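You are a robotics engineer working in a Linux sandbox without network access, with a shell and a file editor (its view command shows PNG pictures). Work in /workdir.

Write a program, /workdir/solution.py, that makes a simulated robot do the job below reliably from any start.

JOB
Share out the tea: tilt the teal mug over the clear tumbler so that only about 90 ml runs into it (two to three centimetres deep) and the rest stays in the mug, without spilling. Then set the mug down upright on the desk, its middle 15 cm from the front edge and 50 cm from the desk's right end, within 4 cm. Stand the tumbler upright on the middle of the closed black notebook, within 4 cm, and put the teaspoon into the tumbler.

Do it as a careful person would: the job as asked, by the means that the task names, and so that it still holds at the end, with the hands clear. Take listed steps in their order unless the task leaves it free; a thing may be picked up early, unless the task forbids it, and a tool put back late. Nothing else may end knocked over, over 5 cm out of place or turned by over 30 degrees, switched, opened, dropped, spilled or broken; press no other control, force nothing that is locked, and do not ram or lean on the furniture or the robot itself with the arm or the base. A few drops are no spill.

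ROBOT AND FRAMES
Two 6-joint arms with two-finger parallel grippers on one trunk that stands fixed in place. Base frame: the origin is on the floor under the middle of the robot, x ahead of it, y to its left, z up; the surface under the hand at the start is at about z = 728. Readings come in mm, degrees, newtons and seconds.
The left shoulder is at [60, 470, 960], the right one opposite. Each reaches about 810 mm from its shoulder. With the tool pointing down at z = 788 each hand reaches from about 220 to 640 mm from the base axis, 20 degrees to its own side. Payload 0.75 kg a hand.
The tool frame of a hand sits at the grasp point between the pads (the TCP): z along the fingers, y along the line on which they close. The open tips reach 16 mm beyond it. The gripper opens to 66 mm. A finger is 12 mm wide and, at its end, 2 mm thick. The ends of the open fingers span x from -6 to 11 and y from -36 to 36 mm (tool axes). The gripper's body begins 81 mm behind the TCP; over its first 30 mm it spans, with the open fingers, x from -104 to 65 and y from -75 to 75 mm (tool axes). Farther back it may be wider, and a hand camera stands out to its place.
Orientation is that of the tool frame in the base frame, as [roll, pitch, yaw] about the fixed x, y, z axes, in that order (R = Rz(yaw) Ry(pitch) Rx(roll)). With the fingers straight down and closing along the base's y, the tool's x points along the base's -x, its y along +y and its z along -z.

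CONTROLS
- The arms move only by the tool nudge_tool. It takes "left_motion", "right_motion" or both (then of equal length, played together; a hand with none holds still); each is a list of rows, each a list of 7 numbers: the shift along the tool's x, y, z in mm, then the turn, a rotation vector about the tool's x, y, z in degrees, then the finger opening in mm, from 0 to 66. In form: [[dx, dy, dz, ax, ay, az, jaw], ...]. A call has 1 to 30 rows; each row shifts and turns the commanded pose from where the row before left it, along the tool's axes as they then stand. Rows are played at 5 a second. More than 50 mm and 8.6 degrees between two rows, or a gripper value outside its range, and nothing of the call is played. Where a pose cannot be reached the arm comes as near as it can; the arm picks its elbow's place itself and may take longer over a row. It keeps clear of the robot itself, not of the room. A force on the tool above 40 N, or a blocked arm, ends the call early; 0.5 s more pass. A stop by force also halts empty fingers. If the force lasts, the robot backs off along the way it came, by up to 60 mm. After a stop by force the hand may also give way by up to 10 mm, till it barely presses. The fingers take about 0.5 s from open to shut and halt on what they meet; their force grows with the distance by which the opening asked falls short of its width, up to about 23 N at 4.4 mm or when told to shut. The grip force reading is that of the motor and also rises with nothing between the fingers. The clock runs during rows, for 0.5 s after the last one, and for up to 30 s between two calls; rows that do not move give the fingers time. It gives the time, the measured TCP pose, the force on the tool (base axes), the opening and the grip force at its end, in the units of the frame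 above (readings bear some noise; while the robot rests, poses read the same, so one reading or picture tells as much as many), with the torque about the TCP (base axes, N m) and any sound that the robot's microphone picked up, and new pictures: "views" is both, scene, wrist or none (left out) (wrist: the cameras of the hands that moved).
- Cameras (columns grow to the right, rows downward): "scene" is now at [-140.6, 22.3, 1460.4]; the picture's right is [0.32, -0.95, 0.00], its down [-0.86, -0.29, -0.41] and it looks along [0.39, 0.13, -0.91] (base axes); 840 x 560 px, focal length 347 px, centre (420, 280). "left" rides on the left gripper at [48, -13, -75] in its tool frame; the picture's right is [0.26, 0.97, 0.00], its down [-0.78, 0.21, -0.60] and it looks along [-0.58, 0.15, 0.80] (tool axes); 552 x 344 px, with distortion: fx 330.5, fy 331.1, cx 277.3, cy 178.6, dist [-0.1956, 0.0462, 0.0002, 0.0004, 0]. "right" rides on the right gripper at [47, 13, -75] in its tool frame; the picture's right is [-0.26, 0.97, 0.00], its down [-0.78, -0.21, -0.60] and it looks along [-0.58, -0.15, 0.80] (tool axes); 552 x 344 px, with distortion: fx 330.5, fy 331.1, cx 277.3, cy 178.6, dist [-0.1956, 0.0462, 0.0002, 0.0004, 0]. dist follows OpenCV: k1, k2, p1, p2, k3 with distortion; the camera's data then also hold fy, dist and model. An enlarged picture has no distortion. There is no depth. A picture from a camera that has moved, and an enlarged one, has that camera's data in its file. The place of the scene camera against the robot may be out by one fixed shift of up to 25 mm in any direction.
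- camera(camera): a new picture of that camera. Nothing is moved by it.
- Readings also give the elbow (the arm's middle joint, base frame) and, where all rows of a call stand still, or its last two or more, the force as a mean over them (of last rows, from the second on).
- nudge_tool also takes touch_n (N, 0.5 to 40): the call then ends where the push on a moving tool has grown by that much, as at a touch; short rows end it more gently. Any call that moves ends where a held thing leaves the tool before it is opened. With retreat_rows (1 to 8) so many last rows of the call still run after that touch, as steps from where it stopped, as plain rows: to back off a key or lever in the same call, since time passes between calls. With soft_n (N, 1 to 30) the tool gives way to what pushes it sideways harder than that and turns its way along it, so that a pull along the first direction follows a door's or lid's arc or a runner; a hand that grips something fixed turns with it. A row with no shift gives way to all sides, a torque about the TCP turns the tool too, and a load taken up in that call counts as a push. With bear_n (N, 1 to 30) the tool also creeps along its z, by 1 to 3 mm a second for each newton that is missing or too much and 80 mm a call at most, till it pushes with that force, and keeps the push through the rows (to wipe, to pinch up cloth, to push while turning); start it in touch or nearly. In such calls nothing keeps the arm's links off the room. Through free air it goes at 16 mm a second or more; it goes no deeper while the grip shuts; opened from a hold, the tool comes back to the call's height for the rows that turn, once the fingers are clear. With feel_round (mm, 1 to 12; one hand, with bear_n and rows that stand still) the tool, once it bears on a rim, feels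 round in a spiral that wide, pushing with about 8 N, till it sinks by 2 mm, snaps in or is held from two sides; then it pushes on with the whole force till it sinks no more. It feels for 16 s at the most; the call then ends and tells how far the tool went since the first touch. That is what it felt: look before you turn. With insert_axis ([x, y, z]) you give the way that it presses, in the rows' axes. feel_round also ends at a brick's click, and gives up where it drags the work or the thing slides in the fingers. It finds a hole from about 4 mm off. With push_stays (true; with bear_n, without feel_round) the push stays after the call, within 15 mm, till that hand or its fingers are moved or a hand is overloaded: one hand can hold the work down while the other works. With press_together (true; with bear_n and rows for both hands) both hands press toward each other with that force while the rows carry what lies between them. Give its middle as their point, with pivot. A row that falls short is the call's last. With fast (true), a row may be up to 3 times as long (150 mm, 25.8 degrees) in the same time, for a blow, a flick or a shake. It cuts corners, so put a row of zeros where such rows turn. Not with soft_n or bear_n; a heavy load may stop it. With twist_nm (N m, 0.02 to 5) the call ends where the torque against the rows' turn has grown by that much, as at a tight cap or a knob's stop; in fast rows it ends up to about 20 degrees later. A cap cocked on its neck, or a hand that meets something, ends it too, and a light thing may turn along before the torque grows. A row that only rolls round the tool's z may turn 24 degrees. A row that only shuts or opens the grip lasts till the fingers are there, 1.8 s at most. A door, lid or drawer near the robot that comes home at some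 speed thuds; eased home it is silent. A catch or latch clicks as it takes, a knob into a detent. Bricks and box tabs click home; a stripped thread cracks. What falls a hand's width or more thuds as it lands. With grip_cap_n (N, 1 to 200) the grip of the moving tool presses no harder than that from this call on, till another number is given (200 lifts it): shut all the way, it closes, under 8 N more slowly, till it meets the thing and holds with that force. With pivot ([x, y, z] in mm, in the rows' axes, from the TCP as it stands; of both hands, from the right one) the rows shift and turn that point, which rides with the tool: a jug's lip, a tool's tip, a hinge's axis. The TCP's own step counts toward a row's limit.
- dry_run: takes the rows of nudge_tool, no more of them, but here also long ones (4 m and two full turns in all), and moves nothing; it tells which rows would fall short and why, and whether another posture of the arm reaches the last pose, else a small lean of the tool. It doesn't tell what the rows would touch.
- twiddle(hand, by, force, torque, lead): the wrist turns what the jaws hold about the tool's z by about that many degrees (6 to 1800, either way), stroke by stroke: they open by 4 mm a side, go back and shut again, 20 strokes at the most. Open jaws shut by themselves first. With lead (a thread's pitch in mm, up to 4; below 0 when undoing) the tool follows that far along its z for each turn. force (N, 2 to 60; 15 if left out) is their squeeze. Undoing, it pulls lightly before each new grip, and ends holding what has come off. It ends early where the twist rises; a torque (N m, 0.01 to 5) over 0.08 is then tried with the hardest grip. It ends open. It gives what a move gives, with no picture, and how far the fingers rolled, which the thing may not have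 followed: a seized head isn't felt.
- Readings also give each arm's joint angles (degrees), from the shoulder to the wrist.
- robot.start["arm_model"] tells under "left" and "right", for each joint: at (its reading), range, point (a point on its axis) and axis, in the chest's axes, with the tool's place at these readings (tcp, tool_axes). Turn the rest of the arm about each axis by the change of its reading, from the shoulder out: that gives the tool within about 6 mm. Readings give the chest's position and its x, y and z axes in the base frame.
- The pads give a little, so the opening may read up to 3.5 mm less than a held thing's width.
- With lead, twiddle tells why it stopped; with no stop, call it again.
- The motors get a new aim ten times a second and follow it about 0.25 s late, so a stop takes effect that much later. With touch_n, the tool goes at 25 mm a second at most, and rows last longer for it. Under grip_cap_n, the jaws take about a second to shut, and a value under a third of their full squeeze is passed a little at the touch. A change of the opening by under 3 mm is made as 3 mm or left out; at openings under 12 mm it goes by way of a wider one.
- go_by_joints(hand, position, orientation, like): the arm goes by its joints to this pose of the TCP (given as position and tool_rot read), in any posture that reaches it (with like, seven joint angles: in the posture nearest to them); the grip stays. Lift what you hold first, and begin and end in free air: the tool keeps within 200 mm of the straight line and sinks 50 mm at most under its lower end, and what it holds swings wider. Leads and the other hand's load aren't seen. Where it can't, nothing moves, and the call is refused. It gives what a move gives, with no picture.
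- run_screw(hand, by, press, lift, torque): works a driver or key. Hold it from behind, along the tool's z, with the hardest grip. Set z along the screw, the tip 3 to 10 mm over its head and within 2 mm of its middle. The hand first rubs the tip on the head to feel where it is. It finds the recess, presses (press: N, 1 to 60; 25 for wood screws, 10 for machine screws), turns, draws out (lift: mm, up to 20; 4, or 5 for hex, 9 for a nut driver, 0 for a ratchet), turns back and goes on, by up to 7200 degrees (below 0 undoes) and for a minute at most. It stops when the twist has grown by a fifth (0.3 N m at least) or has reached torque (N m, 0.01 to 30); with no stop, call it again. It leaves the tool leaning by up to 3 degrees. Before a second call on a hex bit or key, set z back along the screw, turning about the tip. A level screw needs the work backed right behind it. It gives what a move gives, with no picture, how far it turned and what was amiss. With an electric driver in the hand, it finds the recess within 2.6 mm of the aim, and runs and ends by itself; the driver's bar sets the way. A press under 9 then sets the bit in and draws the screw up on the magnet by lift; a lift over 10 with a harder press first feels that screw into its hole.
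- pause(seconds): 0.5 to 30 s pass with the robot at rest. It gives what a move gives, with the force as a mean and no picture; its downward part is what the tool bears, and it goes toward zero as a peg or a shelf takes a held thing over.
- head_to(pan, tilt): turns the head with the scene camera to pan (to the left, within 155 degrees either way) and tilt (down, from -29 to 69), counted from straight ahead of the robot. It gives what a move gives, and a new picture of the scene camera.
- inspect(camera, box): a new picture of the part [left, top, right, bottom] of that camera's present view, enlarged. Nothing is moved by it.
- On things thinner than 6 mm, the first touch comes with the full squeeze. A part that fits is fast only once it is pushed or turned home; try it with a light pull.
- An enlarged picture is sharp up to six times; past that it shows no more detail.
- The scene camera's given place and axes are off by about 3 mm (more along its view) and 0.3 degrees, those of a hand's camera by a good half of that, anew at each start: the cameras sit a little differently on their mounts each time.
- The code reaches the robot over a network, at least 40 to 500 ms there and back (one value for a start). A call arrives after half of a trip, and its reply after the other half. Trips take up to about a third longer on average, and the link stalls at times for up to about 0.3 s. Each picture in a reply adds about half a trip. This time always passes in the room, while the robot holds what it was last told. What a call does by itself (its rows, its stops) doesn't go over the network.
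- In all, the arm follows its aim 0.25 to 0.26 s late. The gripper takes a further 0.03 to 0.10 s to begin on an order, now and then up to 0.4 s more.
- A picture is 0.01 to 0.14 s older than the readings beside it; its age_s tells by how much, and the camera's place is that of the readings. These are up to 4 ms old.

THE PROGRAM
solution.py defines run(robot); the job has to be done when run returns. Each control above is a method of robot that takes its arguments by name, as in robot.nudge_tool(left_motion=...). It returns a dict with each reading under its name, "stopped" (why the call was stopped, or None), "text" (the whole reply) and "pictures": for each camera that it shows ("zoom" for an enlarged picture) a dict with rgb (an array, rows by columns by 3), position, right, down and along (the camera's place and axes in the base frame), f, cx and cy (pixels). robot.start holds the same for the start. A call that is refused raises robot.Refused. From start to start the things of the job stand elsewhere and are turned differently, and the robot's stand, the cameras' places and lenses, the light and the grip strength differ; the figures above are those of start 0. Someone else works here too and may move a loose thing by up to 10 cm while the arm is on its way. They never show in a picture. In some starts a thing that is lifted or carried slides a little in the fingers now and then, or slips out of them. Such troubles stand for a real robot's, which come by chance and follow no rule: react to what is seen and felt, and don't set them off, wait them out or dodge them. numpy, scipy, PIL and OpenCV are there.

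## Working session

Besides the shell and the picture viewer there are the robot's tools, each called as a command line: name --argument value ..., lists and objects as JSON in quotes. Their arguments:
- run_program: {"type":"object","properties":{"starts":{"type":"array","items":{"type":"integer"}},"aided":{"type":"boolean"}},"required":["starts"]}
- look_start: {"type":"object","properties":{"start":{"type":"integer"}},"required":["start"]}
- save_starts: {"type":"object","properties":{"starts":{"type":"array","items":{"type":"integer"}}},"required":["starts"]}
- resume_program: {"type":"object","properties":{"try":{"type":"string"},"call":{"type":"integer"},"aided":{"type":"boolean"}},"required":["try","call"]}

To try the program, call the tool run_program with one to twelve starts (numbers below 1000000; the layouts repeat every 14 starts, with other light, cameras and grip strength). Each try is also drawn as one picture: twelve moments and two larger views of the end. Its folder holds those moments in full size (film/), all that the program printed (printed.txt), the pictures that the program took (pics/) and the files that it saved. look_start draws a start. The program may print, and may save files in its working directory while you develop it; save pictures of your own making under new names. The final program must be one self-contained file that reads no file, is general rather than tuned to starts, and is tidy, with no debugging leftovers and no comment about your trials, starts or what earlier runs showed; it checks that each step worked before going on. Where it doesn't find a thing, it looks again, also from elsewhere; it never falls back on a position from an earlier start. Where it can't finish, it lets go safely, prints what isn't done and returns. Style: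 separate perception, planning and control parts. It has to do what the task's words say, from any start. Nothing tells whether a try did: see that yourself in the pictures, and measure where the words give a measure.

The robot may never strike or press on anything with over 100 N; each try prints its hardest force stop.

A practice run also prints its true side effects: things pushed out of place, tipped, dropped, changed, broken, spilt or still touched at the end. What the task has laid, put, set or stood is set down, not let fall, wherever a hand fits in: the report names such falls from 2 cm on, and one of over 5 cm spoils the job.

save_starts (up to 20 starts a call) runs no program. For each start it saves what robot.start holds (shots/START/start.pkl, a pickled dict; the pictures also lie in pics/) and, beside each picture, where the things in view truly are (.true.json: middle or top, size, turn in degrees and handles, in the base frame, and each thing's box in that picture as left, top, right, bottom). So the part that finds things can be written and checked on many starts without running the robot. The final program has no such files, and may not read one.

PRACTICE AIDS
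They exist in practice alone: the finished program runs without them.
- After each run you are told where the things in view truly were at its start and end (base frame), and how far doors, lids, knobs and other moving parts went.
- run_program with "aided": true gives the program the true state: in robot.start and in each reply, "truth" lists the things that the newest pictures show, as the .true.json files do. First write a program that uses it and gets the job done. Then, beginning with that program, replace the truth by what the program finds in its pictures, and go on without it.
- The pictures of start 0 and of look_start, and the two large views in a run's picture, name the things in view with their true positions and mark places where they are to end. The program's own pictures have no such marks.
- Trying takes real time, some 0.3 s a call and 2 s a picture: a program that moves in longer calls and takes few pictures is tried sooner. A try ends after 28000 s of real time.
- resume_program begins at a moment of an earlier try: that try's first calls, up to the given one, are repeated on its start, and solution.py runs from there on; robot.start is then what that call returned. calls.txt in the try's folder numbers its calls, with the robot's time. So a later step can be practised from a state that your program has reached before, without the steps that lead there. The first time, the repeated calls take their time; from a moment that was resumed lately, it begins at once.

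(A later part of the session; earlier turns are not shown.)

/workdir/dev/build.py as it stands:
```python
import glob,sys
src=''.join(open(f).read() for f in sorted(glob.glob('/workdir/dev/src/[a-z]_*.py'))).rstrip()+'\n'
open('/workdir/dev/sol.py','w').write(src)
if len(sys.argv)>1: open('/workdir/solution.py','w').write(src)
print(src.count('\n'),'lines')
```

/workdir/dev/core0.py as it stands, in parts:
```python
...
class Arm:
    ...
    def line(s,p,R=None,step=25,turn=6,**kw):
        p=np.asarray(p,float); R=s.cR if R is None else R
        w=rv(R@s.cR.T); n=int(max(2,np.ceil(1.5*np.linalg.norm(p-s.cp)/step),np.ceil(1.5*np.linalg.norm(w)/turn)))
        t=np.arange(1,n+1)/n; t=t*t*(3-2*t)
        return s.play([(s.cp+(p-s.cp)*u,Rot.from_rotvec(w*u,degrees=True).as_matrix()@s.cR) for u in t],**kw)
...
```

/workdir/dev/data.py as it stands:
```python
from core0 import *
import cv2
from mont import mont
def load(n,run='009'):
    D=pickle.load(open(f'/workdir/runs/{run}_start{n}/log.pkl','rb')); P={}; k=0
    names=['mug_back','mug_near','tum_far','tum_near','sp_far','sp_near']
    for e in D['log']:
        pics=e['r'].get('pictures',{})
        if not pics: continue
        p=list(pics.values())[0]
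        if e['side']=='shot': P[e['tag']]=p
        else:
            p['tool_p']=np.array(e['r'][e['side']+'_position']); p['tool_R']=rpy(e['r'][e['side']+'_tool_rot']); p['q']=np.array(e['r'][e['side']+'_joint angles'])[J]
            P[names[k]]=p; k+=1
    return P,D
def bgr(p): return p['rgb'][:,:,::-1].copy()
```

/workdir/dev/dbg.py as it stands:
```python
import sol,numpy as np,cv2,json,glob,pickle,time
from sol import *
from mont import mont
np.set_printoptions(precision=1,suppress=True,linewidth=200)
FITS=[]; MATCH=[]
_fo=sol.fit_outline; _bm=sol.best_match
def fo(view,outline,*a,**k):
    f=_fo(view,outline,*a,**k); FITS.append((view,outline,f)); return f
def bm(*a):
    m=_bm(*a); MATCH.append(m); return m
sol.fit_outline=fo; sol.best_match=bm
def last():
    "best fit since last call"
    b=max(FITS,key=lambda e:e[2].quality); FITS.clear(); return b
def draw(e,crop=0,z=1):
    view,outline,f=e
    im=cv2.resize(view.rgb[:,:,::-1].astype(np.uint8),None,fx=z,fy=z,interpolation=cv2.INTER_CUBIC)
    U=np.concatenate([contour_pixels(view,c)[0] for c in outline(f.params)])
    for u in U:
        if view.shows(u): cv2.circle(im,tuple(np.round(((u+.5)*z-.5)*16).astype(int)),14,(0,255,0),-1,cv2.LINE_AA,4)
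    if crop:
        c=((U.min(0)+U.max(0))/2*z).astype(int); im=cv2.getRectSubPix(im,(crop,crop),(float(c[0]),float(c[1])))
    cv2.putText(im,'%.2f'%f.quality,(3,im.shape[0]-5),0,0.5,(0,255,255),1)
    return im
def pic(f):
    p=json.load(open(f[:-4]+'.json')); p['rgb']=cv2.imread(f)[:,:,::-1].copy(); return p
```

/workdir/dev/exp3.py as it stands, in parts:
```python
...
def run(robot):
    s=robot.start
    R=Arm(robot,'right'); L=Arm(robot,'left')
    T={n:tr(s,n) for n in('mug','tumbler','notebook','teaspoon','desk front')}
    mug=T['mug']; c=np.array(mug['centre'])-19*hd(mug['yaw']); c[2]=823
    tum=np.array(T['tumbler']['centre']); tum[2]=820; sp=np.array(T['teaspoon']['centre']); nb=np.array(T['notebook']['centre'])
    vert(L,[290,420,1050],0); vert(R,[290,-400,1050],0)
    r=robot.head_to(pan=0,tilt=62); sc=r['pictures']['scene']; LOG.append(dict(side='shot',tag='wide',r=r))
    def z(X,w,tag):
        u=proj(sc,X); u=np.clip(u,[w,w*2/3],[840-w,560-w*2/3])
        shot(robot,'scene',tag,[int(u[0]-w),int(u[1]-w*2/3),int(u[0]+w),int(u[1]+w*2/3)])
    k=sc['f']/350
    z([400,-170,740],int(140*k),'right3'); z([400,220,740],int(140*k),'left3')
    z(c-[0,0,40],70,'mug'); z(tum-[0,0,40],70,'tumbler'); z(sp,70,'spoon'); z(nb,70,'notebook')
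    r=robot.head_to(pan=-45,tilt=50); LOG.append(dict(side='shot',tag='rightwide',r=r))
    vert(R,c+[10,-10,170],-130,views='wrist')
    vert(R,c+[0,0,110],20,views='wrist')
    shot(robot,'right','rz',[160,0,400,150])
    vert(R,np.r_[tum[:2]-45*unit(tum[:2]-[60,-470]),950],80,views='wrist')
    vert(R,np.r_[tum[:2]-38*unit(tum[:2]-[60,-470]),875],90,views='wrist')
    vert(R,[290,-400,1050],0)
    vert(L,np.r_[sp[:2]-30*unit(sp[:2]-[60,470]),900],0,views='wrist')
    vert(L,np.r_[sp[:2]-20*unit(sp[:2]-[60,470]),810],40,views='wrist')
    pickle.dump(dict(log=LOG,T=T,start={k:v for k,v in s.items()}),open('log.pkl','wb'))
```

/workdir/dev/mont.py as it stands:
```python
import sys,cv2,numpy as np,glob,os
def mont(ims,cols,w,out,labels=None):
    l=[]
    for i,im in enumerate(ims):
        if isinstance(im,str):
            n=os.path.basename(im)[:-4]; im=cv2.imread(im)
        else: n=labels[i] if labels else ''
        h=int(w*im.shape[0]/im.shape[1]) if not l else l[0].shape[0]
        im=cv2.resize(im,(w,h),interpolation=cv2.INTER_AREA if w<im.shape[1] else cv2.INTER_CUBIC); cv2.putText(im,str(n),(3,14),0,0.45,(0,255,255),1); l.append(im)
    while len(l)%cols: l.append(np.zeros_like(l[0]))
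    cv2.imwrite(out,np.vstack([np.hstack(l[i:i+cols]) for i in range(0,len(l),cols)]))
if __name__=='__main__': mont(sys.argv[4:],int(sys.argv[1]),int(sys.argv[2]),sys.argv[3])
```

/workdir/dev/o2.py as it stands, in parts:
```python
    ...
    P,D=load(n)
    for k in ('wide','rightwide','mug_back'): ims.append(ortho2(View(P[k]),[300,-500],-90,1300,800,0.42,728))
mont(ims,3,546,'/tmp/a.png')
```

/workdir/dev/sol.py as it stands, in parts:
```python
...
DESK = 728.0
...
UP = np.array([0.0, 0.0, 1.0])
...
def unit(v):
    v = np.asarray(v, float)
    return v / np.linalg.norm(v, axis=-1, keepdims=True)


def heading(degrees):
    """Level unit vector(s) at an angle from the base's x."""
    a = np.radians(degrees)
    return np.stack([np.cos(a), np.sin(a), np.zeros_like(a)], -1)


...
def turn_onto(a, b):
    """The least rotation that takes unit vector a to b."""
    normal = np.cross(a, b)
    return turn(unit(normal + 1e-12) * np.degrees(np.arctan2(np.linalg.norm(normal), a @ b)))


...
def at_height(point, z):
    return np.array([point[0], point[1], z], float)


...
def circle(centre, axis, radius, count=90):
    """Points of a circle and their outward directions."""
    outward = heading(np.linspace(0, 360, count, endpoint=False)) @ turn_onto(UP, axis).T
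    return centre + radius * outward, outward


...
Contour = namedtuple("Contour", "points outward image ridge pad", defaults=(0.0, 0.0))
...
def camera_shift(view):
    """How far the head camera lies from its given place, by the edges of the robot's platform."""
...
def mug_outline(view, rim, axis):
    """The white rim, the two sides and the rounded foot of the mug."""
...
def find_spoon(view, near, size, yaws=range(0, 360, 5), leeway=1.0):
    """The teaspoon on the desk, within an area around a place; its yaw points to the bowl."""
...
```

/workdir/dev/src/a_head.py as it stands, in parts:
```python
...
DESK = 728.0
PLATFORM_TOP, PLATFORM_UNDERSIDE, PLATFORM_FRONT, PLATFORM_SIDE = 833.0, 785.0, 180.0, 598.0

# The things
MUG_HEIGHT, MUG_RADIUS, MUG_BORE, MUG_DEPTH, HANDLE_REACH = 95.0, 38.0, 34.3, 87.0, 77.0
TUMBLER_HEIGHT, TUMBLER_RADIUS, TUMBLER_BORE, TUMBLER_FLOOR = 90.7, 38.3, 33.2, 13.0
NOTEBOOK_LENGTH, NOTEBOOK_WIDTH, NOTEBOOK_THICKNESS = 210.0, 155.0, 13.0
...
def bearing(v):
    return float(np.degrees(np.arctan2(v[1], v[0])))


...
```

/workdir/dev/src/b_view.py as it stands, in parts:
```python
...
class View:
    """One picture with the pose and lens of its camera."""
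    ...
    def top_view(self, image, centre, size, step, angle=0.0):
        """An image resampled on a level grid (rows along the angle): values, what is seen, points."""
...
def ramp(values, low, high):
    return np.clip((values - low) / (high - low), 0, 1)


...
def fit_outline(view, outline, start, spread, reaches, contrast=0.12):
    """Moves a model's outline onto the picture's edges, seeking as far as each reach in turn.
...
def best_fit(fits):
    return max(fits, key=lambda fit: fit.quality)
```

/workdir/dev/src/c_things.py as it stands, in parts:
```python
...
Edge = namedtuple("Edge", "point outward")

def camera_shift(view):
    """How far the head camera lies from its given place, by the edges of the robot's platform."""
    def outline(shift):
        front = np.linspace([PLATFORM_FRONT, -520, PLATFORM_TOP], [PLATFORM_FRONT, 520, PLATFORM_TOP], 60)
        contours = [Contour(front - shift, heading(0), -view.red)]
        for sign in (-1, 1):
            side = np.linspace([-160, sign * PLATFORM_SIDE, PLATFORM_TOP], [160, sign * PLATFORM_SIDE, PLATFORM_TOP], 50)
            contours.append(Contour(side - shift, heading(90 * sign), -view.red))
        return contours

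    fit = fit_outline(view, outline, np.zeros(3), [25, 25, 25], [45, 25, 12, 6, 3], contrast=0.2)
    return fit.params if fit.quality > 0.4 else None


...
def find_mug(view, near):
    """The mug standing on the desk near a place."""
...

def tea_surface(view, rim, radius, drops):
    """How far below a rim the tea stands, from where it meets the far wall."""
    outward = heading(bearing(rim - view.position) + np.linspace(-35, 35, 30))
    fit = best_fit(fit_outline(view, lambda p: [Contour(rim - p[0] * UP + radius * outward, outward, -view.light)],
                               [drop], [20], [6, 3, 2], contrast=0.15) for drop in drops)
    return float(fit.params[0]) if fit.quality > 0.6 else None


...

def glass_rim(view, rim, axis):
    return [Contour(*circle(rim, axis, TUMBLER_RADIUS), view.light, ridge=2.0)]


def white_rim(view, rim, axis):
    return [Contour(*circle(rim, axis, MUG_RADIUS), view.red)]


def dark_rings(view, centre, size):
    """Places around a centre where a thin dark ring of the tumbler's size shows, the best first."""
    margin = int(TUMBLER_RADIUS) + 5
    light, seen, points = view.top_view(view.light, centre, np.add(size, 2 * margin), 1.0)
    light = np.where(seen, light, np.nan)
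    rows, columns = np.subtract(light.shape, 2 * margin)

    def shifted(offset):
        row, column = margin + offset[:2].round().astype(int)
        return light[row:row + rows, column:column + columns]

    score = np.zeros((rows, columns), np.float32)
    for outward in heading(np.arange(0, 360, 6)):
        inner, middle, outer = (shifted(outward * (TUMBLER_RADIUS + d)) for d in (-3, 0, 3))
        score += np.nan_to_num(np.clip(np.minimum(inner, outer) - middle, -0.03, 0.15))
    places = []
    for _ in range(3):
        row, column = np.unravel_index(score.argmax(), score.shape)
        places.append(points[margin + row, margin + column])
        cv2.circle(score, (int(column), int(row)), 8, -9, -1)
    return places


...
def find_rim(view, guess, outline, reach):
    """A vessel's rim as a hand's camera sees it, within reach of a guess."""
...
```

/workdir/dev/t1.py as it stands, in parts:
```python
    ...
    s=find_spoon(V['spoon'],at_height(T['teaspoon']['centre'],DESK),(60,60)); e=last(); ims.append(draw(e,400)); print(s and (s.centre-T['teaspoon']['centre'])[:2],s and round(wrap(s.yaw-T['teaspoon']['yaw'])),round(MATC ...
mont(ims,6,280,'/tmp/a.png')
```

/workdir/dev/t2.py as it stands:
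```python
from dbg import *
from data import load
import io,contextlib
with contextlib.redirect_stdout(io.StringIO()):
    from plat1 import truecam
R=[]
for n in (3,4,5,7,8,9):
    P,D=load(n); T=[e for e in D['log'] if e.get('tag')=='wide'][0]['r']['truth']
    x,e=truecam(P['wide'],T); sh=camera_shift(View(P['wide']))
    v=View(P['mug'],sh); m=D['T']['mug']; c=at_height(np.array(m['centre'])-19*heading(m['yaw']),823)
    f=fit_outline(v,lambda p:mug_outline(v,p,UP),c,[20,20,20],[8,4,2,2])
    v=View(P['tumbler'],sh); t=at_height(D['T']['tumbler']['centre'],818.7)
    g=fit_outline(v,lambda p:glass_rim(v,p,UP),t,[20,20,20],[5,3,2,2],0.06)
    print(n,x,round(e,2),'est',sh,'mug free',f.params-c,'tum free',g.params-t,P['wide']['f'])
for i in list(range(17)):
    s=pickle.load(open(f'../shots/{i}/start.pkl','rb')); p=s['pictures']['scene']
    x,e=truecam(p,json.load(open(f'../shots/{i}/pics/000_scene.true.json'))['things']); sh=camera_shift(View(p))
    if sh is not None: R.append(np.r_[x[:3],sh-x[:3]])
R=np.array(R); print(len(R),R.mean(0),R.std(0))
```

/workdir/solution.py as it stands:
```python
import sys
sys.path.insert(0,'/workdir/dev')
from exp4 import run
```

```bash
cd /workdir/dev; sed -i "s/x,e=truecam(P\['wide'\],T); sh=/x,e=0,0; sh=/" t2.py; python t2.py
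```

```text
3 0 0 est [10.6 10.  11.5] mug free [-4.2  0.5  3.7] tum free [-1.9 -2.   2.4] 313.8
4 0 0 est [12.1 -7.1 11. ] mug free [-2.7  3.8  6.3] tum free [-1.3  3.5  5.2] 370.7
5 0 0 est [-2.  -8.4  7.5] mug free [-5.1  3.8  8.1] tum free [-2.5  0.6  6.6] 371.2
7 0 0 est [13.9 -1.5  2. ] mug free [-2.   4.4  5.7] tum free [-4.9  0.6  9.3] 400.2
8 0 0 est [26.8  0.1  1.6] mug free [-3.6 -0.1  3.2] tum free [0.4 0.7 0.2] 434.7
9 0 0 est [17.9  6.9  6.3] mug free [-1.  6.  7.] tum free [-2.5  3.7  4.5] 349.9
17 [-12.8  -1.8  36.3  21.   -0.6 -28.1] [ 8.8 10.8  9.9  4.9  6.9  9.9]
```

```bash
cd /workdir/dev; cat > t2.py <<'E'
from dbg import *
from data import load
np.set_printoptions(precision=2)
S={n:load(n) for n in (3,4,5,7,8,9)}
for side,front in((598,180),(602,180),(605,180)):
  sol.PLATFORM_SIDE=side; sol.PLATFORM_FRONT=front; R=[]
  for n,(P,D) in S.items():
    sh=camera_shift(View(P['wide']))
    v=View(P['mug'],sh); m=D['T']['mug']; c=at_height(np.array(m['centre'])-19*heading(m['yaw']),823)
    def ol(p):
        sol.MUG_RADIUS=p[2]; sol.MUG_HEIGHT=p[3]; return mug_outline(v,at_height(p,728+p[3]),UP)
    f=fit_outline(v,ol,[*c[:2],38,95],[20,20,2,5],[8,4,2,2])
    v=View(P['tumbler'],sh); t=at_height(D['T']['tumbler']['centre'],818.7)
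    g=fit_outline(v,lambda p:[Contour(*circle(at_height(p,818.7),UP,p[2]),v.light,2.0)],[*t[:2],38],[20,20,2],[5,3,2,2],0.06)
    s=find_spoon(View(P['spoon'],sh),at_height(D['T']['teaspoon']['centre'],DESK),(30,30),yaws=D['T']['teaspoon']['yaw']+np.arange(-10,11,5))
    R.append(np.r_[sh,f.params-[*c[:2],0,0],g.params-[*t[:2],0],(s.centre-D['T']['teaspoon']['centre'])[:2]])
  print(side,np.mean(R,0),'\n   ',np.std(R,0))
E
python t2.py
```

```text
598 [13.22  0.01  6.64  0.59  1.39 38.27 95.86  1.33  0.56 38.58  2.04 -3.33] 
    [8.63 6.73 3.86 1.78 1.52 0.17 0.28 0.76 1.67 0.18 1.37 1.54]
602 [11.23  0.01 10.9   1.47  0.15 38.49 96.38  2.49 -0.09 38.83  3.22 -1.67] 
    [8.68 6.77 3.9  1.57 1.39 0.17 0.28 0.68 1.43 0.18 0.99 1.5 ]
605 [ 9.73  0.   14.11  2.13 -0.8  38.65 96.77  3.34 -0.59 39.02  4.06 -0.43] 
    [8.75 6.8  3.93 1.42 1.28 0.17 0.28 0.74 1.26 0.18 0.88 1.43]
```

```bash
cd /workdir/dev; python - <<'E'
import re
s=open('src/a_head.py').read()
s=s.replace('833.0, 785.0, 180.0, 598.0','833.0, 785.0, 179.0, 600.0').replace('= 95.0, 38.0, 34.3, 87.0, 77.0','= 96.0, 38.4, 34.3, 87.0, 77.0').replace('90.7, 38.3, 33.2, 13.0','90.7, 38.6, 33.3, 13.0')
open('src/a_head.py','w').write(s)
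s=open('src/c_things.py').read()
a=s.index('def tea_surface'); b=s.index('def dark_rings')
s=s[:a]+'''def glass_rim(view, rim, axis):
    return [Contour(*circle(rim, axis, TUMBLER_RADIUS), view.light, ridge=2.0)]


def white_rim(view, rim, axis):
    return [Contour(*circle(rim, axis, MUG_RADIUS), view.red)]


def tea_below_rim(view, rim, bore, drops):
    """How far below a rim the tea stands, from where it meets the far wall."""
    outward = heading(bearing(rim - view.position) + np.linspace(-35, 35, 30))
    fit = best_fit(fit_outline(view, lambda p: [Contour(rim - p[0] * UP + bore * outward, outward, -view.light)],
                               [drop], [20], [6, 3, 2], contrast=0.15) for drop in drops)
    return float(fit.params[0]) if fit.quality > 0.6 else None


def tea_in_mug(view, mug):
    rim = fit_outline(view, lambda p: mug_outline(view, p, UP), mug.rim, [10, 10, 10], [3, 2, 2]).params
    drop = tea_below_rim(view, rim, MUG_BORE, range(20, 80, 10))
    return None if drop is None else np.pi * MUG_BORE ** 2 * (MUG_DEPTH - drop) / 1000


def tea_in_tumbler(view, tumbler):
    drop = tea_below_rim(view, tumbler.rim, TUMBLER_BORE, range(30, 80, 8))
    return None if drop is None else np.pi * TUMBLER_BORE ** 2 * (TUMBLER_HEIGHT - TUMBLER_FLOOR - drop) / 1000


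'''+s[b:]
s+='''def wood_grain(view, near):
    """The bearing of the desk's grain, which runs along it, taken toward the robot's right."""
    light, seen, _ = view.top_view(view.light, at_height(near, DESK), (400, 700), 1.5)
    warmth, _, _ = view.top_view(view.warmth, at_height(near, DESK), (400, 700), 1.5)
    wood = cv2.erode((seen & (warmth > 0.6 * np.percentile(warmth[seen], 80))).astype(np.uint8), np.ones((9, 9))) > 0
    dx, dy = np.gradient(cv2.GaussianBlur(light, (0, 0), 1.5))
    slopes = (dx + 1j * dy)[wood]
    across = np.degrees(np.angle((slopes ** 2 / (np.abs(slopes) ** 2 + 1e-5)).sum())) / 2
    return float(across - 90)


def edge_scores(view, centre, size, outward, desk_colour):
    """For lines square to a bearing: how many millimetres of each have desk on the inside only."""
    step, band = 2.0, 5
    rgb, seen, points = view.top_view(view.rgb, centre, size, step, outward)
    colour = cv2.blur(np.log(rgb + 12), (3, band))
    unlit = cv2.dilate((~seen | (rgb.max(-1) < 0.38 * desk_colour[0])).astype(np.uint8), np.ones((band, 1))) > 0
    relative = colour - np.log(desk_colour + 12)
    tint = relative - relative.mean(-1, keepdims=True)
    desk = ramp(np.linalg.norm(tint, axis=-1), 0.22, 0.12) * ramp(relative.mean(-1), -0.4, -0.2) * ~unlit
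    inner, outer = slice(0, -band - 1), slice(band + 1, None)
    change = ramp(np.linalg.norm(colour[inner] - colour[outer], axis=-1), 0.15, 0.45)
    middle = points[(band + 1) // 2:-(band + 1) // 2, points.shape[1] // 2]
    return step * (desk[inner] * ~unlit[outer] * change).sum(1), middle


'''
open('src/c_things.py','w').write(s)
E
python build.py; cat > t3.py <<'E'
from dbg import *
from data import load
import matplotlib; matplotlib.use('Agg'); import matplotlib.pyplot as plt
fig,ax=plt.subplots(6,2,figsize=(12,9))
for i,n in enumerate((3,4,5,7,8,9)):
    P,D=load(n); T=D['T']; sh=camera_shift(View(P['wide']))
    V={k:View(P[k],sh) for k in('wide','right3','rightwide','mug')}
    m=T['mug']; c=np.array(m['centre'])-19*heading(m['yaw']); mug=find_mug(V['mug'],c)
    g=wood_grain(V['right3'],c); print(n,T['desk front']['yaw'],round(g,1),round(wood_grain(V['wide'],c),1),round(wood_grain(V['rightwide'],c),1),tea_in_mug(V['mug'],mug))
    g=T['desk front']['yaw']; d=np.array(T['desk front']['top'])
    v=V['rightwide']; rgb,seen,_=v.top_view(v.rgb,at_height(c,DESK),(300,500),4,g+90); w,_,_=v.top_view(v.warmth,at_height(c,DESK),(300,500),4,g+90); col=np.median(rgb[seen&(w>0.6*np.percentile(w[seen],80))],0)
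    s,mid=edge_scores(v,at_height(c,DESK)+600*heading(g)+150*heading(g+90),(1000,700),g,col); ax[i,0].plot((mid-d)@heading(g)-670,s)
    v=View(P['mug_back']); rgb,seen,_=v.top_view(v.rgb,at_height(c,DESK),(160,300),4,g+90); w,_,_=v.top_view(v.warmth,at_height(c,DESK),(160,300),4,g+90); col=np.median(rgb[seen&(w>0.6*np.percentile(w[seen],80))],0)
    s,mid=edge_scores(v,at_height(c,DESK)+200*heading(g-90),(400,400),g-90,col); ax[i,1].plot((mid-d)@heading(g-90)-130,s)
plt.tight_layout(); plt.savefig('/tmp/a.png',dpi=80)
E
python t3.py
```

```text
521 linesTraceback (most recent call last):
  File "/workdir/dev/t3.py", line 3, in <module>
    import matplotlib; matplotlib.use('Agg'); import matplotlib.pyplot as plt
    ^^^^^^^^^^^^^^^^^
ModuleNotFoundError: No module named 'matplotlib'
```

```bash
cd /workdir/dev; python - <<'E'
s=open('t3.py').read()
s=s.replace("import matplotlib; matplotlib.use('Agg'); import matplotlib.pyplot as plt\nfig,ax=plt.subplots(6,2,figsize=(12,9))","from scipy.signal import find_peaks\ndef pk(x,s):\n    k=find_peaks(s,height=25,distance=12)[0]; print('   ',[(int(x[i]),int(s[i])) for i in k])")
s=s.replace("ax[i,0].plot","pk").replace("ax[i,1].plot","pk").replace("plt.tight_layout(); plt.savefig('/tmp/a.png',dpi=80)","")
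open('t3.py','w').write(s)
E
python t3.py
```

```text
3 -90.0 -92.6 -91.4 -91.5 148.81936097080498
    [(-462, 77), (-268, 128), (-238, 95), (-198, 69), (-172, 59), (-144, 33), (-10, 358), (253, 103)]
    [(-122, 52), (-22, 226)]
4 -90.0 -90.8 -89.5 -90.4 139.15791280294553
    [(-266, 133), (-236, 85), (-198, 56), (-110, 28), (0, 215), (269, 114)]
    [(-118, 45), (-66, 27), (-20, 212), (19, 25)]
5 -90.0 -90.8 -89.8 -90.1 151.16755179046288
    [(-265, 109), (-211, 102), (-165, 52), (-1, 353), (272, 45)]
    [(-165, 29), (-103, 68), (-3, 153)]
7 -90.0 -93.0 -91.6 -92.7 111.72008418472713
    [(-259, 156), (-231, 86), (-201, 94), (-141, 28), (-111, 26), (-3, 389), (238, 37), (266, 156)]
    [(-122, 41), (-92, 60), (-32, 28), (3, 157)]
8 -90.0 -90.6 -90.4 -90.9 151.83041613563853
    [(-550, 49), (-472, 64), (-284, 57), (-246, 31), (-212, 37), (-180, 30), (-22, 344), (217, 33)]
    [(-80, 39), (-46, 73), (-10, 126)]
9 -135.0 -135.9 -139.6 -138.8 122.89822908355092
    [(-281, 27), (-251, 121), (-179, 64), (-115, 58), (-53, 71), (-11, 227), (438, 252), (514, 49)]
    [(-105, 62), (-3, 177)]
```

```bash
cd /workdir/dev; python - <<'E'
s=open('src/c_things.py').read()
s=s[:s.index('def wood_grain')]
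s=s.replace('''def camera_shift(view):
    """How far the head camera lies from its given place, by the edges of the robot's platform."""''','''def camera_shift(view, guess=(0, 0, 0), spread=(25, 25, 25)):
    """How far the head camera lies from its given place, by the edges of the robot's platform."""''').replace("outline, np.zeros(3), [25, 25, 25], [45","outline, guess, spread, [45")
s+='''def bare_wood(view, near, size, step):
    """The desk top around a place, seen from above: its colours and where it is bare."""
    rgb, seen, _ = view.top_view(view.rgb, at_height(near, DESK), size, step)
    warmth = (rgb[..., 0] - rgb[..., 2]) / (rgb[..., 0] + rgb[..., 2] + 40)
    wood = seen & (warmth > 0.6 * np.percentile(warmth[seen], 80))
    return rgb, cv2.erode(wood.astype(np.uint8), np.ones((9, 9))) > 0


def wood_grain(view, near):
    """The bearing of the desk's grain, which runs along it, taken toward the robot's right."""
    rgb, wood = bare_wood(view, near, (400, 700), 1.5)
    dx, dy = np.gradient(cv2.GaussianBlur(np.log(rgb.sum(-1) + 30), (0, 0), 1.5))
    slopes = (dx + 1j * dy)[wood]
    return float(np.degrees(np.angle((slopes ** 2 / (np.abs(slopes) ** 2 + 1e-5)).sum())) / 2 - 90)


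def edge_lengths(view, centre, size, outward, desk_colour, beyond):
    """For lines square to a bearing: over how many millimetres each has the desk on its inside only."""
    step, band = 2.0, 5
    rgb, seen, points = view.top_view(view.rgb, centre, size, step, outward)
    colour = cv2.blur(np.log(rgb + 12), (3, band)) - np.log(desk_colour + 12)
    unlit = cv2.dilate((~seen | (rgb.max(-1) < 0.38 * desk_colour[0])).astype(np.uint8), np.ones((band, 1))) > 0
    tint = np.linalg.norm(colour - colour.mean(-1, keepdims=True), axis=-1)
    desk = ramp(tint, 0.24, 0.14) * ramp(colour.mean(-1), -0.45, -0.25) * ~unlit
    lasting = 1.0
    for rows in range(band + 1, band + 2 + int(beyond / step), band):
        lasting = np.minimum(lasting, ramp(np.linalg.norm(colour - np.roll(colour, -rows, 0), axis=-1), 0.15, 0.4))
    lengths = step * (desk * lasting * ~np.roll(unlit, -band - 1, 0)).sum(1)
    return lengths[:-rows], points[:-rows, points.shape[1] // 2] + (band + 1) / 2 * step * heading(outward)


def find_edge(view, inside, centre, size, outward, beyond):
    """The desk's edge that faces about this bearing: the first clear one in an area around a centre."""
    rgb, wood = bare_wood(view, inside, (250, 400), 2.0)
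    if wood.sum() < 300:
        return None
    scans = [(*edge_lengths(view, at_height(centre, DESK), size, outward + swing, np.median(rgb[wood], 0), beyond), outward + swing)
             for swing in range(-6, 7)]
    longest = max(lengths.max() for lengths, _, _ in scans)
    if longest < 70:
        return None
    lines = [(lengths[i], i, points[i], angle) for lengths, points, angle in scans for i in np.flatnonzero(lengths > 0.55 * longest)]
    first = min(line[1] for line in lines)
    _, _, point, angle = max((line for line in lines if line[1] < first + 20), key=lambda line: line[0])
    return Edge(point, angle)


def aim_by_landmark(view, pivot, seen_at, true_place):
    """Turns a hand's camera about the wrist so that a landmark shows at its true place."""
    correction = turn_onto(unit(seen_at - pivot), unit(true_place - pivot))
    view.position = true_place + correction @ (view.position - seen_at)
    view.axes = view.axes @ correction.T


'''
open('src/c_things.py','w').write(s)
E
python build.py; cat > t3.py <<'E'
from dbg import *
from data import load
from scipy.signal import find_peaks
_el=sol.edge_lengths; SC=[]
def el(*a):
    r=_el(*a); SC.append(r); return r
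sol.edge_lengths=el
def pk(d,o,ref):
    s=np.max([r[0] for r in SC],0); x=(SC[6][1]-d)@heading(o)-ref; SC.clear()
    k=find_peaks(s,height=25,distance=20)[0]; return [(int(x[i]),int(s[i])) for i in k]
if __name__=='__main__':
  for i,n in enumerate((3,4,5,7,8,9)):
    P,D=load(n); T=D['T']; sh=camera_shift(View(P['wide'])); t0=time.time()
    sh2=camera_shift(View(P['rightwide']),sh,(20,20,0.5)); print(n,sh,sh2)
    V={k:View(P[k],sh) for k in('wide','right3','mug')}
    m=T['mug']; c=np.array(m['centre'])-19*heading(m['yaw']); mug=find_mug(V['mug'],c)
    g=wood_grain(V['right3'],c); G=T['desk front']['yaw']; d=np.array(T['desk front']['top'])
    e=find_edge(View(P['rightwide'],sh2),c,c+600*heading(g)+150*heading(g+90),(1000,700),g,60)
    print('  end',round((e.point-d)@heading(G)-670),round(e.outward-G,1),pk(d,G,670))
    v=View(P['mug_back']); w=find_rim(v,mug,white_rim,30); aim_by_landmark(v,P['mug_back']['tool_p']-200*P['mug_back']['tool_R'][:,2],w.rim,mug.rim)
    f=find_edge(v,c,c+200*heading(e.outward-90),(400,400),e.outward-90,0)
    print('  front',w.rim-mug.rim,round((f.point-d)@heading(G-90)-130),round(f.outward-G+90,1),pk(d,G-90,130),round(time.time()-t0,1))
E
python t3.py
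```

```text
549 lines
3 [ 8.6 10.  13.7] [ 4.4  6.3 13.7]
  end -7 1.5 [(-478, 74), (-438, 49), (-240, 118), (-188, 61), (-148, 27), (-70, 32), (-6, 376), (259, 128)]
  front [3.2 8.7 1.3] -15 -1.5 [(-120, 64), (-15, 247), (72, 33)] 2.7
4 [10.1 -7.1 13.1] [11.4 -9.6 13.1]
  end -3 1.4 [(-261, 118), (-219, 82), (-177, 45), (-3, 323), (270, 176)]
  front [2.4 7.  2.9] -17 -3.6 [(-118, 83), (-56, 54), (-16, 303), (53, 32)] 2.7
5 [-4.1 -8.4  9.6] [-4.  -4.8  9.6]
  end -5 1.1 [(-418, 25), (-268, 88), (-218, 94), (-152, 52), (-4, 366), (269, 80)]
  front [-4.8  5.6  0.6] -10 -3.9 [(-169, 43), (-119, 95), (-63, 29), (-9, 191), (66, 29), (110, 26)] 2.8
7 [12.  -1.5  4.1] [10.8  2.8  4.1]
  end -5 1.1 [(-266, 132), (-224, 83), (-178, 47), (-84, 32), (-4, 397), (259, 190), (414, 47)]
  front [-12.    8.7   2.5] -14 -4.9 [(-120, 115), (-64, 33), (-14, 257)] 2.4
8 [24.8  0.   3.7] [ 23.5 -10.7   3.7]
  end -11 1.4 [(-549, 74), (-491, 88), (-447, 50), (-267, 54), (-223, 42), (-181, 29), (-113, 27), (-11, 354), (226, 82), (358, 33)]
  front [  1.4 -15.8  -1.3] -8 6.4 [(-76, 54), (-8, 199), (115, 27)] 2.6
9 [16.   7.   8.4] [14.6  2.4  8.4]
  end -253 -6.8 [(-255, 217), (-213, 76), (-133, 72), (-85, 132), (-9, 224), (434, 316), (518, 48)]
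  front [-4.5  3.6  3.3] -15 -1.8 [(-115, 70), (-14, 214)] 2.7
```

```bash
cd /workdir/dev; cat > t4.py <<'E'
from dbg import *
from data import load
ims=[]
for i,n in enumerate((3,5,8,9)):
    P,D=load(n); T=D['T']; sh=camera_shift(View(P['wide']))
    m=T['mug']; c=np.array(m['centre'])-19*heading(m['yaw']); mug=find_mug(View(P['mug'],sh),c)
    G=T['desk front']['yaw']; d=np.array(T['desk front']['top'])
    v=View(P['mug_back']); w=find_rim(v,mug,white_rim,30); aim_by_landmark(v,P['mug_back']['tool_p']-200*P['mug_back']['tool_R'][:,2],w.rim,mug.rim)
    for vv in (v,View(P['right3'],sh)):
        rgb,seen,_=vv.top_view(vv.rgb,d+130*heading(G-90)+50*heading(G),(120,400),1,G-90); im=rgb[:,:,::-1].astype(np.uint8).copy(); im[60,::6]=(0,255,0); ims.append(im)
mont(ims,2,600,'/tmp/a.png')
v=View(P['rightwide'],sh); rgb,seen,_=v.top_view(v.rgb,d+670*heading(G)+200*heading(G+90),(1100,700),1.4,G); im=(rgb*seen[...,None])[:,:,::-1].astype(np.uint8).copy(); im[im.shape[0]//2,::6]=(0,255,0)
a=cv2.imread('/tmp/a.png'); im=cv2.resize(im,None,fx=a.shape[0]/im.shape[0],fy=a.shape[0]/im.shape[0]); cv2.imwrite('/tmp/a.png',np.hstack([a,im]))
E
python t4.py
```

```text
(no output)
```

View /tmp/a.png

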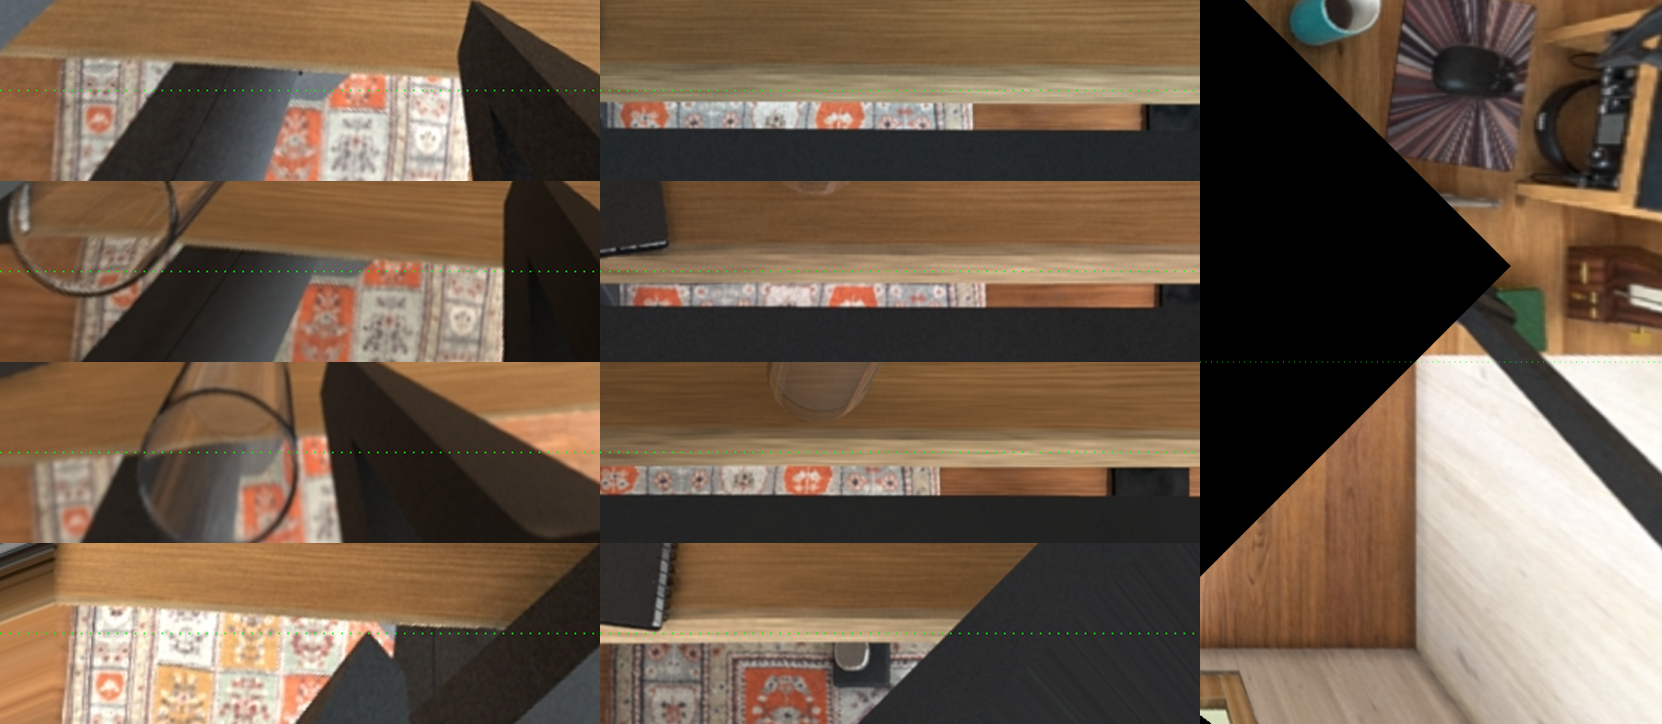

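```bash
cd /workdir/dev; python - <<'E'
s=open('src/c_things.py').read()
s=s.replace('''    colour = cv2.blur(np.log(rgb + 12), (3, band)) - np.log(desk_colour + 12)
    unlit''','''    colour = np.log(rgb + 12) - np.log(desk_colour + 12)
    unlit''').replace('''    desk = ramp(tint, 0.24, 0.14) * ramp(colour.mean(-1), -0.45, -0.25) * ~unlit
    lasting = 1.0
''','''    desk = ramp(tint, 0.24, 0.14) * ramp(colour.mean(-1), -0.45, -0.25) * ~unlit
    desk = ramp(cv2.blur(desk, (7, band)), 0.5, 0.9)
    colour, lasting = cv2.blur(colour, (3, band)), 1.0
''')
open('src/c_things.py','w').write(s)
E
python build.py; python t3.py
```

```text
550 lines
3 [ 8.6 10.  13.7] [ 4.4  6.3 13.7]
  end -7 1.5 [(-478, 62), (-438, 44), (-266, 99), (-204, 79), (-158, 47), (-56, 26), (-6, 364)]
  front [3.2 8.7 1.3] -17 -3.5 [(-120, 60), (-17, 240)] 1.7
4 [10.1 -7.1 13.1] [11.4 -9.6 13.1]
  end -5 2.4 [(-261, 108), (-219, 63), (-177, 45), (-5, 225)]
  front [2.4 7.  2.9] -17 -3.6 [(-118, 71), (-58, 48), (-16, 286), (23, 39)] 1.8
5 [-4.1 -8.4  9.6] [-4.  -4.8  9.6]
  end -5 1.1 [(-268, 85), (-214, 82), (-174, 43), (-4, 355)]
  front [-4.8  5.6  0.6] -10 -3.9 [(-173, 32), (-119, 91), (-51, 32), (-9, 184)] 1.6
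7 [12.  -1.5  4.1] [10.8  2.8  4.1]
  end -9 0.1 [(-268, 130), (-214, 80), (-174, 37), (-8, 379), (231, 55), (273, 25), (414, 43)]
  front [-12.    8.7   2.5] -119 -5.9 [(-120, 149), (-66, 35), (-14, 253)] 1.6
8 [24.8  0.   3.7] [ 23.5 -10.7   3.7]
  end -13 1.4 [(-549, 67), (-489, 63), (-449, 38), (-269, 48), (-227, 32), (-185, 28), (-105, 25), (-13, 343), (358, 30)]
  front [  1.4 -15.8  -1.3] -10 6.4 [(-76, 53), (-10, 187)] 1.6
9 [16.   7.   8.4] [14.6  2.4  8.4]
  end -253 -6.8 [(-255, 204), (-213, 76), (-133, 66), (-83, 93), (-7, 215), (434, 298), (518, 47)]
  front [-4.5  3.6  3.3] -15 -1.8 [(-115, 68), (-14, 213)] 1.6
```

```bash
cd /workdir/dev; python - <<'E'
s=open('src/c_things.py').read()
s=s.replace('''        lasting = np.minimum(lasting, ramp(np.linalg.norm(colour - np.roll(colour, -rows, 0), axis=-1), 0.15, 0.4))
''','''        change = ramp(np.linalg.norm(colour - np.roll(colour, -rows, 0), axis=-1), 0.15, 0.4)
        lasting = np.minimum(lasting, change * (1 - 0.8 * np.roll(desk, -rows, 0)))
''')
open('src/c_things.py','w').write(s)
E
python build.py; python t3.py | cut -c1-150
```

```text
551 lines
3 [ 8.6 10.  13.7] [ 4.4  6.3 13.7]
  end -7 1.5 [(-476, 57), (-266, 26), (-204, 50), (-158, 34), (-6, 176)]
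  front [3.2 8.7 1.3] -17 -3.5 [(-120, 37), (-17, 229)] 1.7
4 [10.1 -7.1 13.1] [11.4 -9.6 13.1]
  end -5 2.4 [(-265, 27), (-213, 50), (-167, 27), (-5, 163)]
  front [2.4 7.  2.9] -17 -3.6 [(-142, 49), (-58, 43), (-16, 272), (23, 39)] 1.6
5 [-4.1 -8.4  9.6] [-4.  -4.8  9.6]
  end -5 1.1 [(-266, 26), (-216, 52), (-176, 32), (-4, 178)]
  front [-4.8  5.6  0.6] -8 -4.9 [(-169, 27), (-109, 32), (-51, 31), (-7, 174)] 1.6
7 [12.  -1.5  4.1] [10.8  2.8  4.1]
  end -7 1.1 [(-230, 45), (-178, 32), (-6, 184), (231, 47), (414, 42)]
  front [-12.    8.7   2.5] -16 -4.9 [(-154, 62), (-60, 26), (-16, 218)] 1.6
8 [24.8  0.   3.7] [ 23.5 -10.7   3.7]
  end -13 1.4 [(-549, 63), (-489, 40), (-13, 170), (356, 30)]
  front [  1.4 -15.8  -1.3] -10 6.4 [(-76, 43), (-10, 159)] 1.6
9 [16.   7.   8.4] [14.6  2.4  8.4]
  end -8 0.2 [(-255, 63), (-199, 45), (-133, 63), (-91, 39), (-7, 215), (434, 230), (520, 40)]
  front [-4.5  3.6  3.3] -13 -1.8 [(-103, 42), (-13, 184)] 1.6
```

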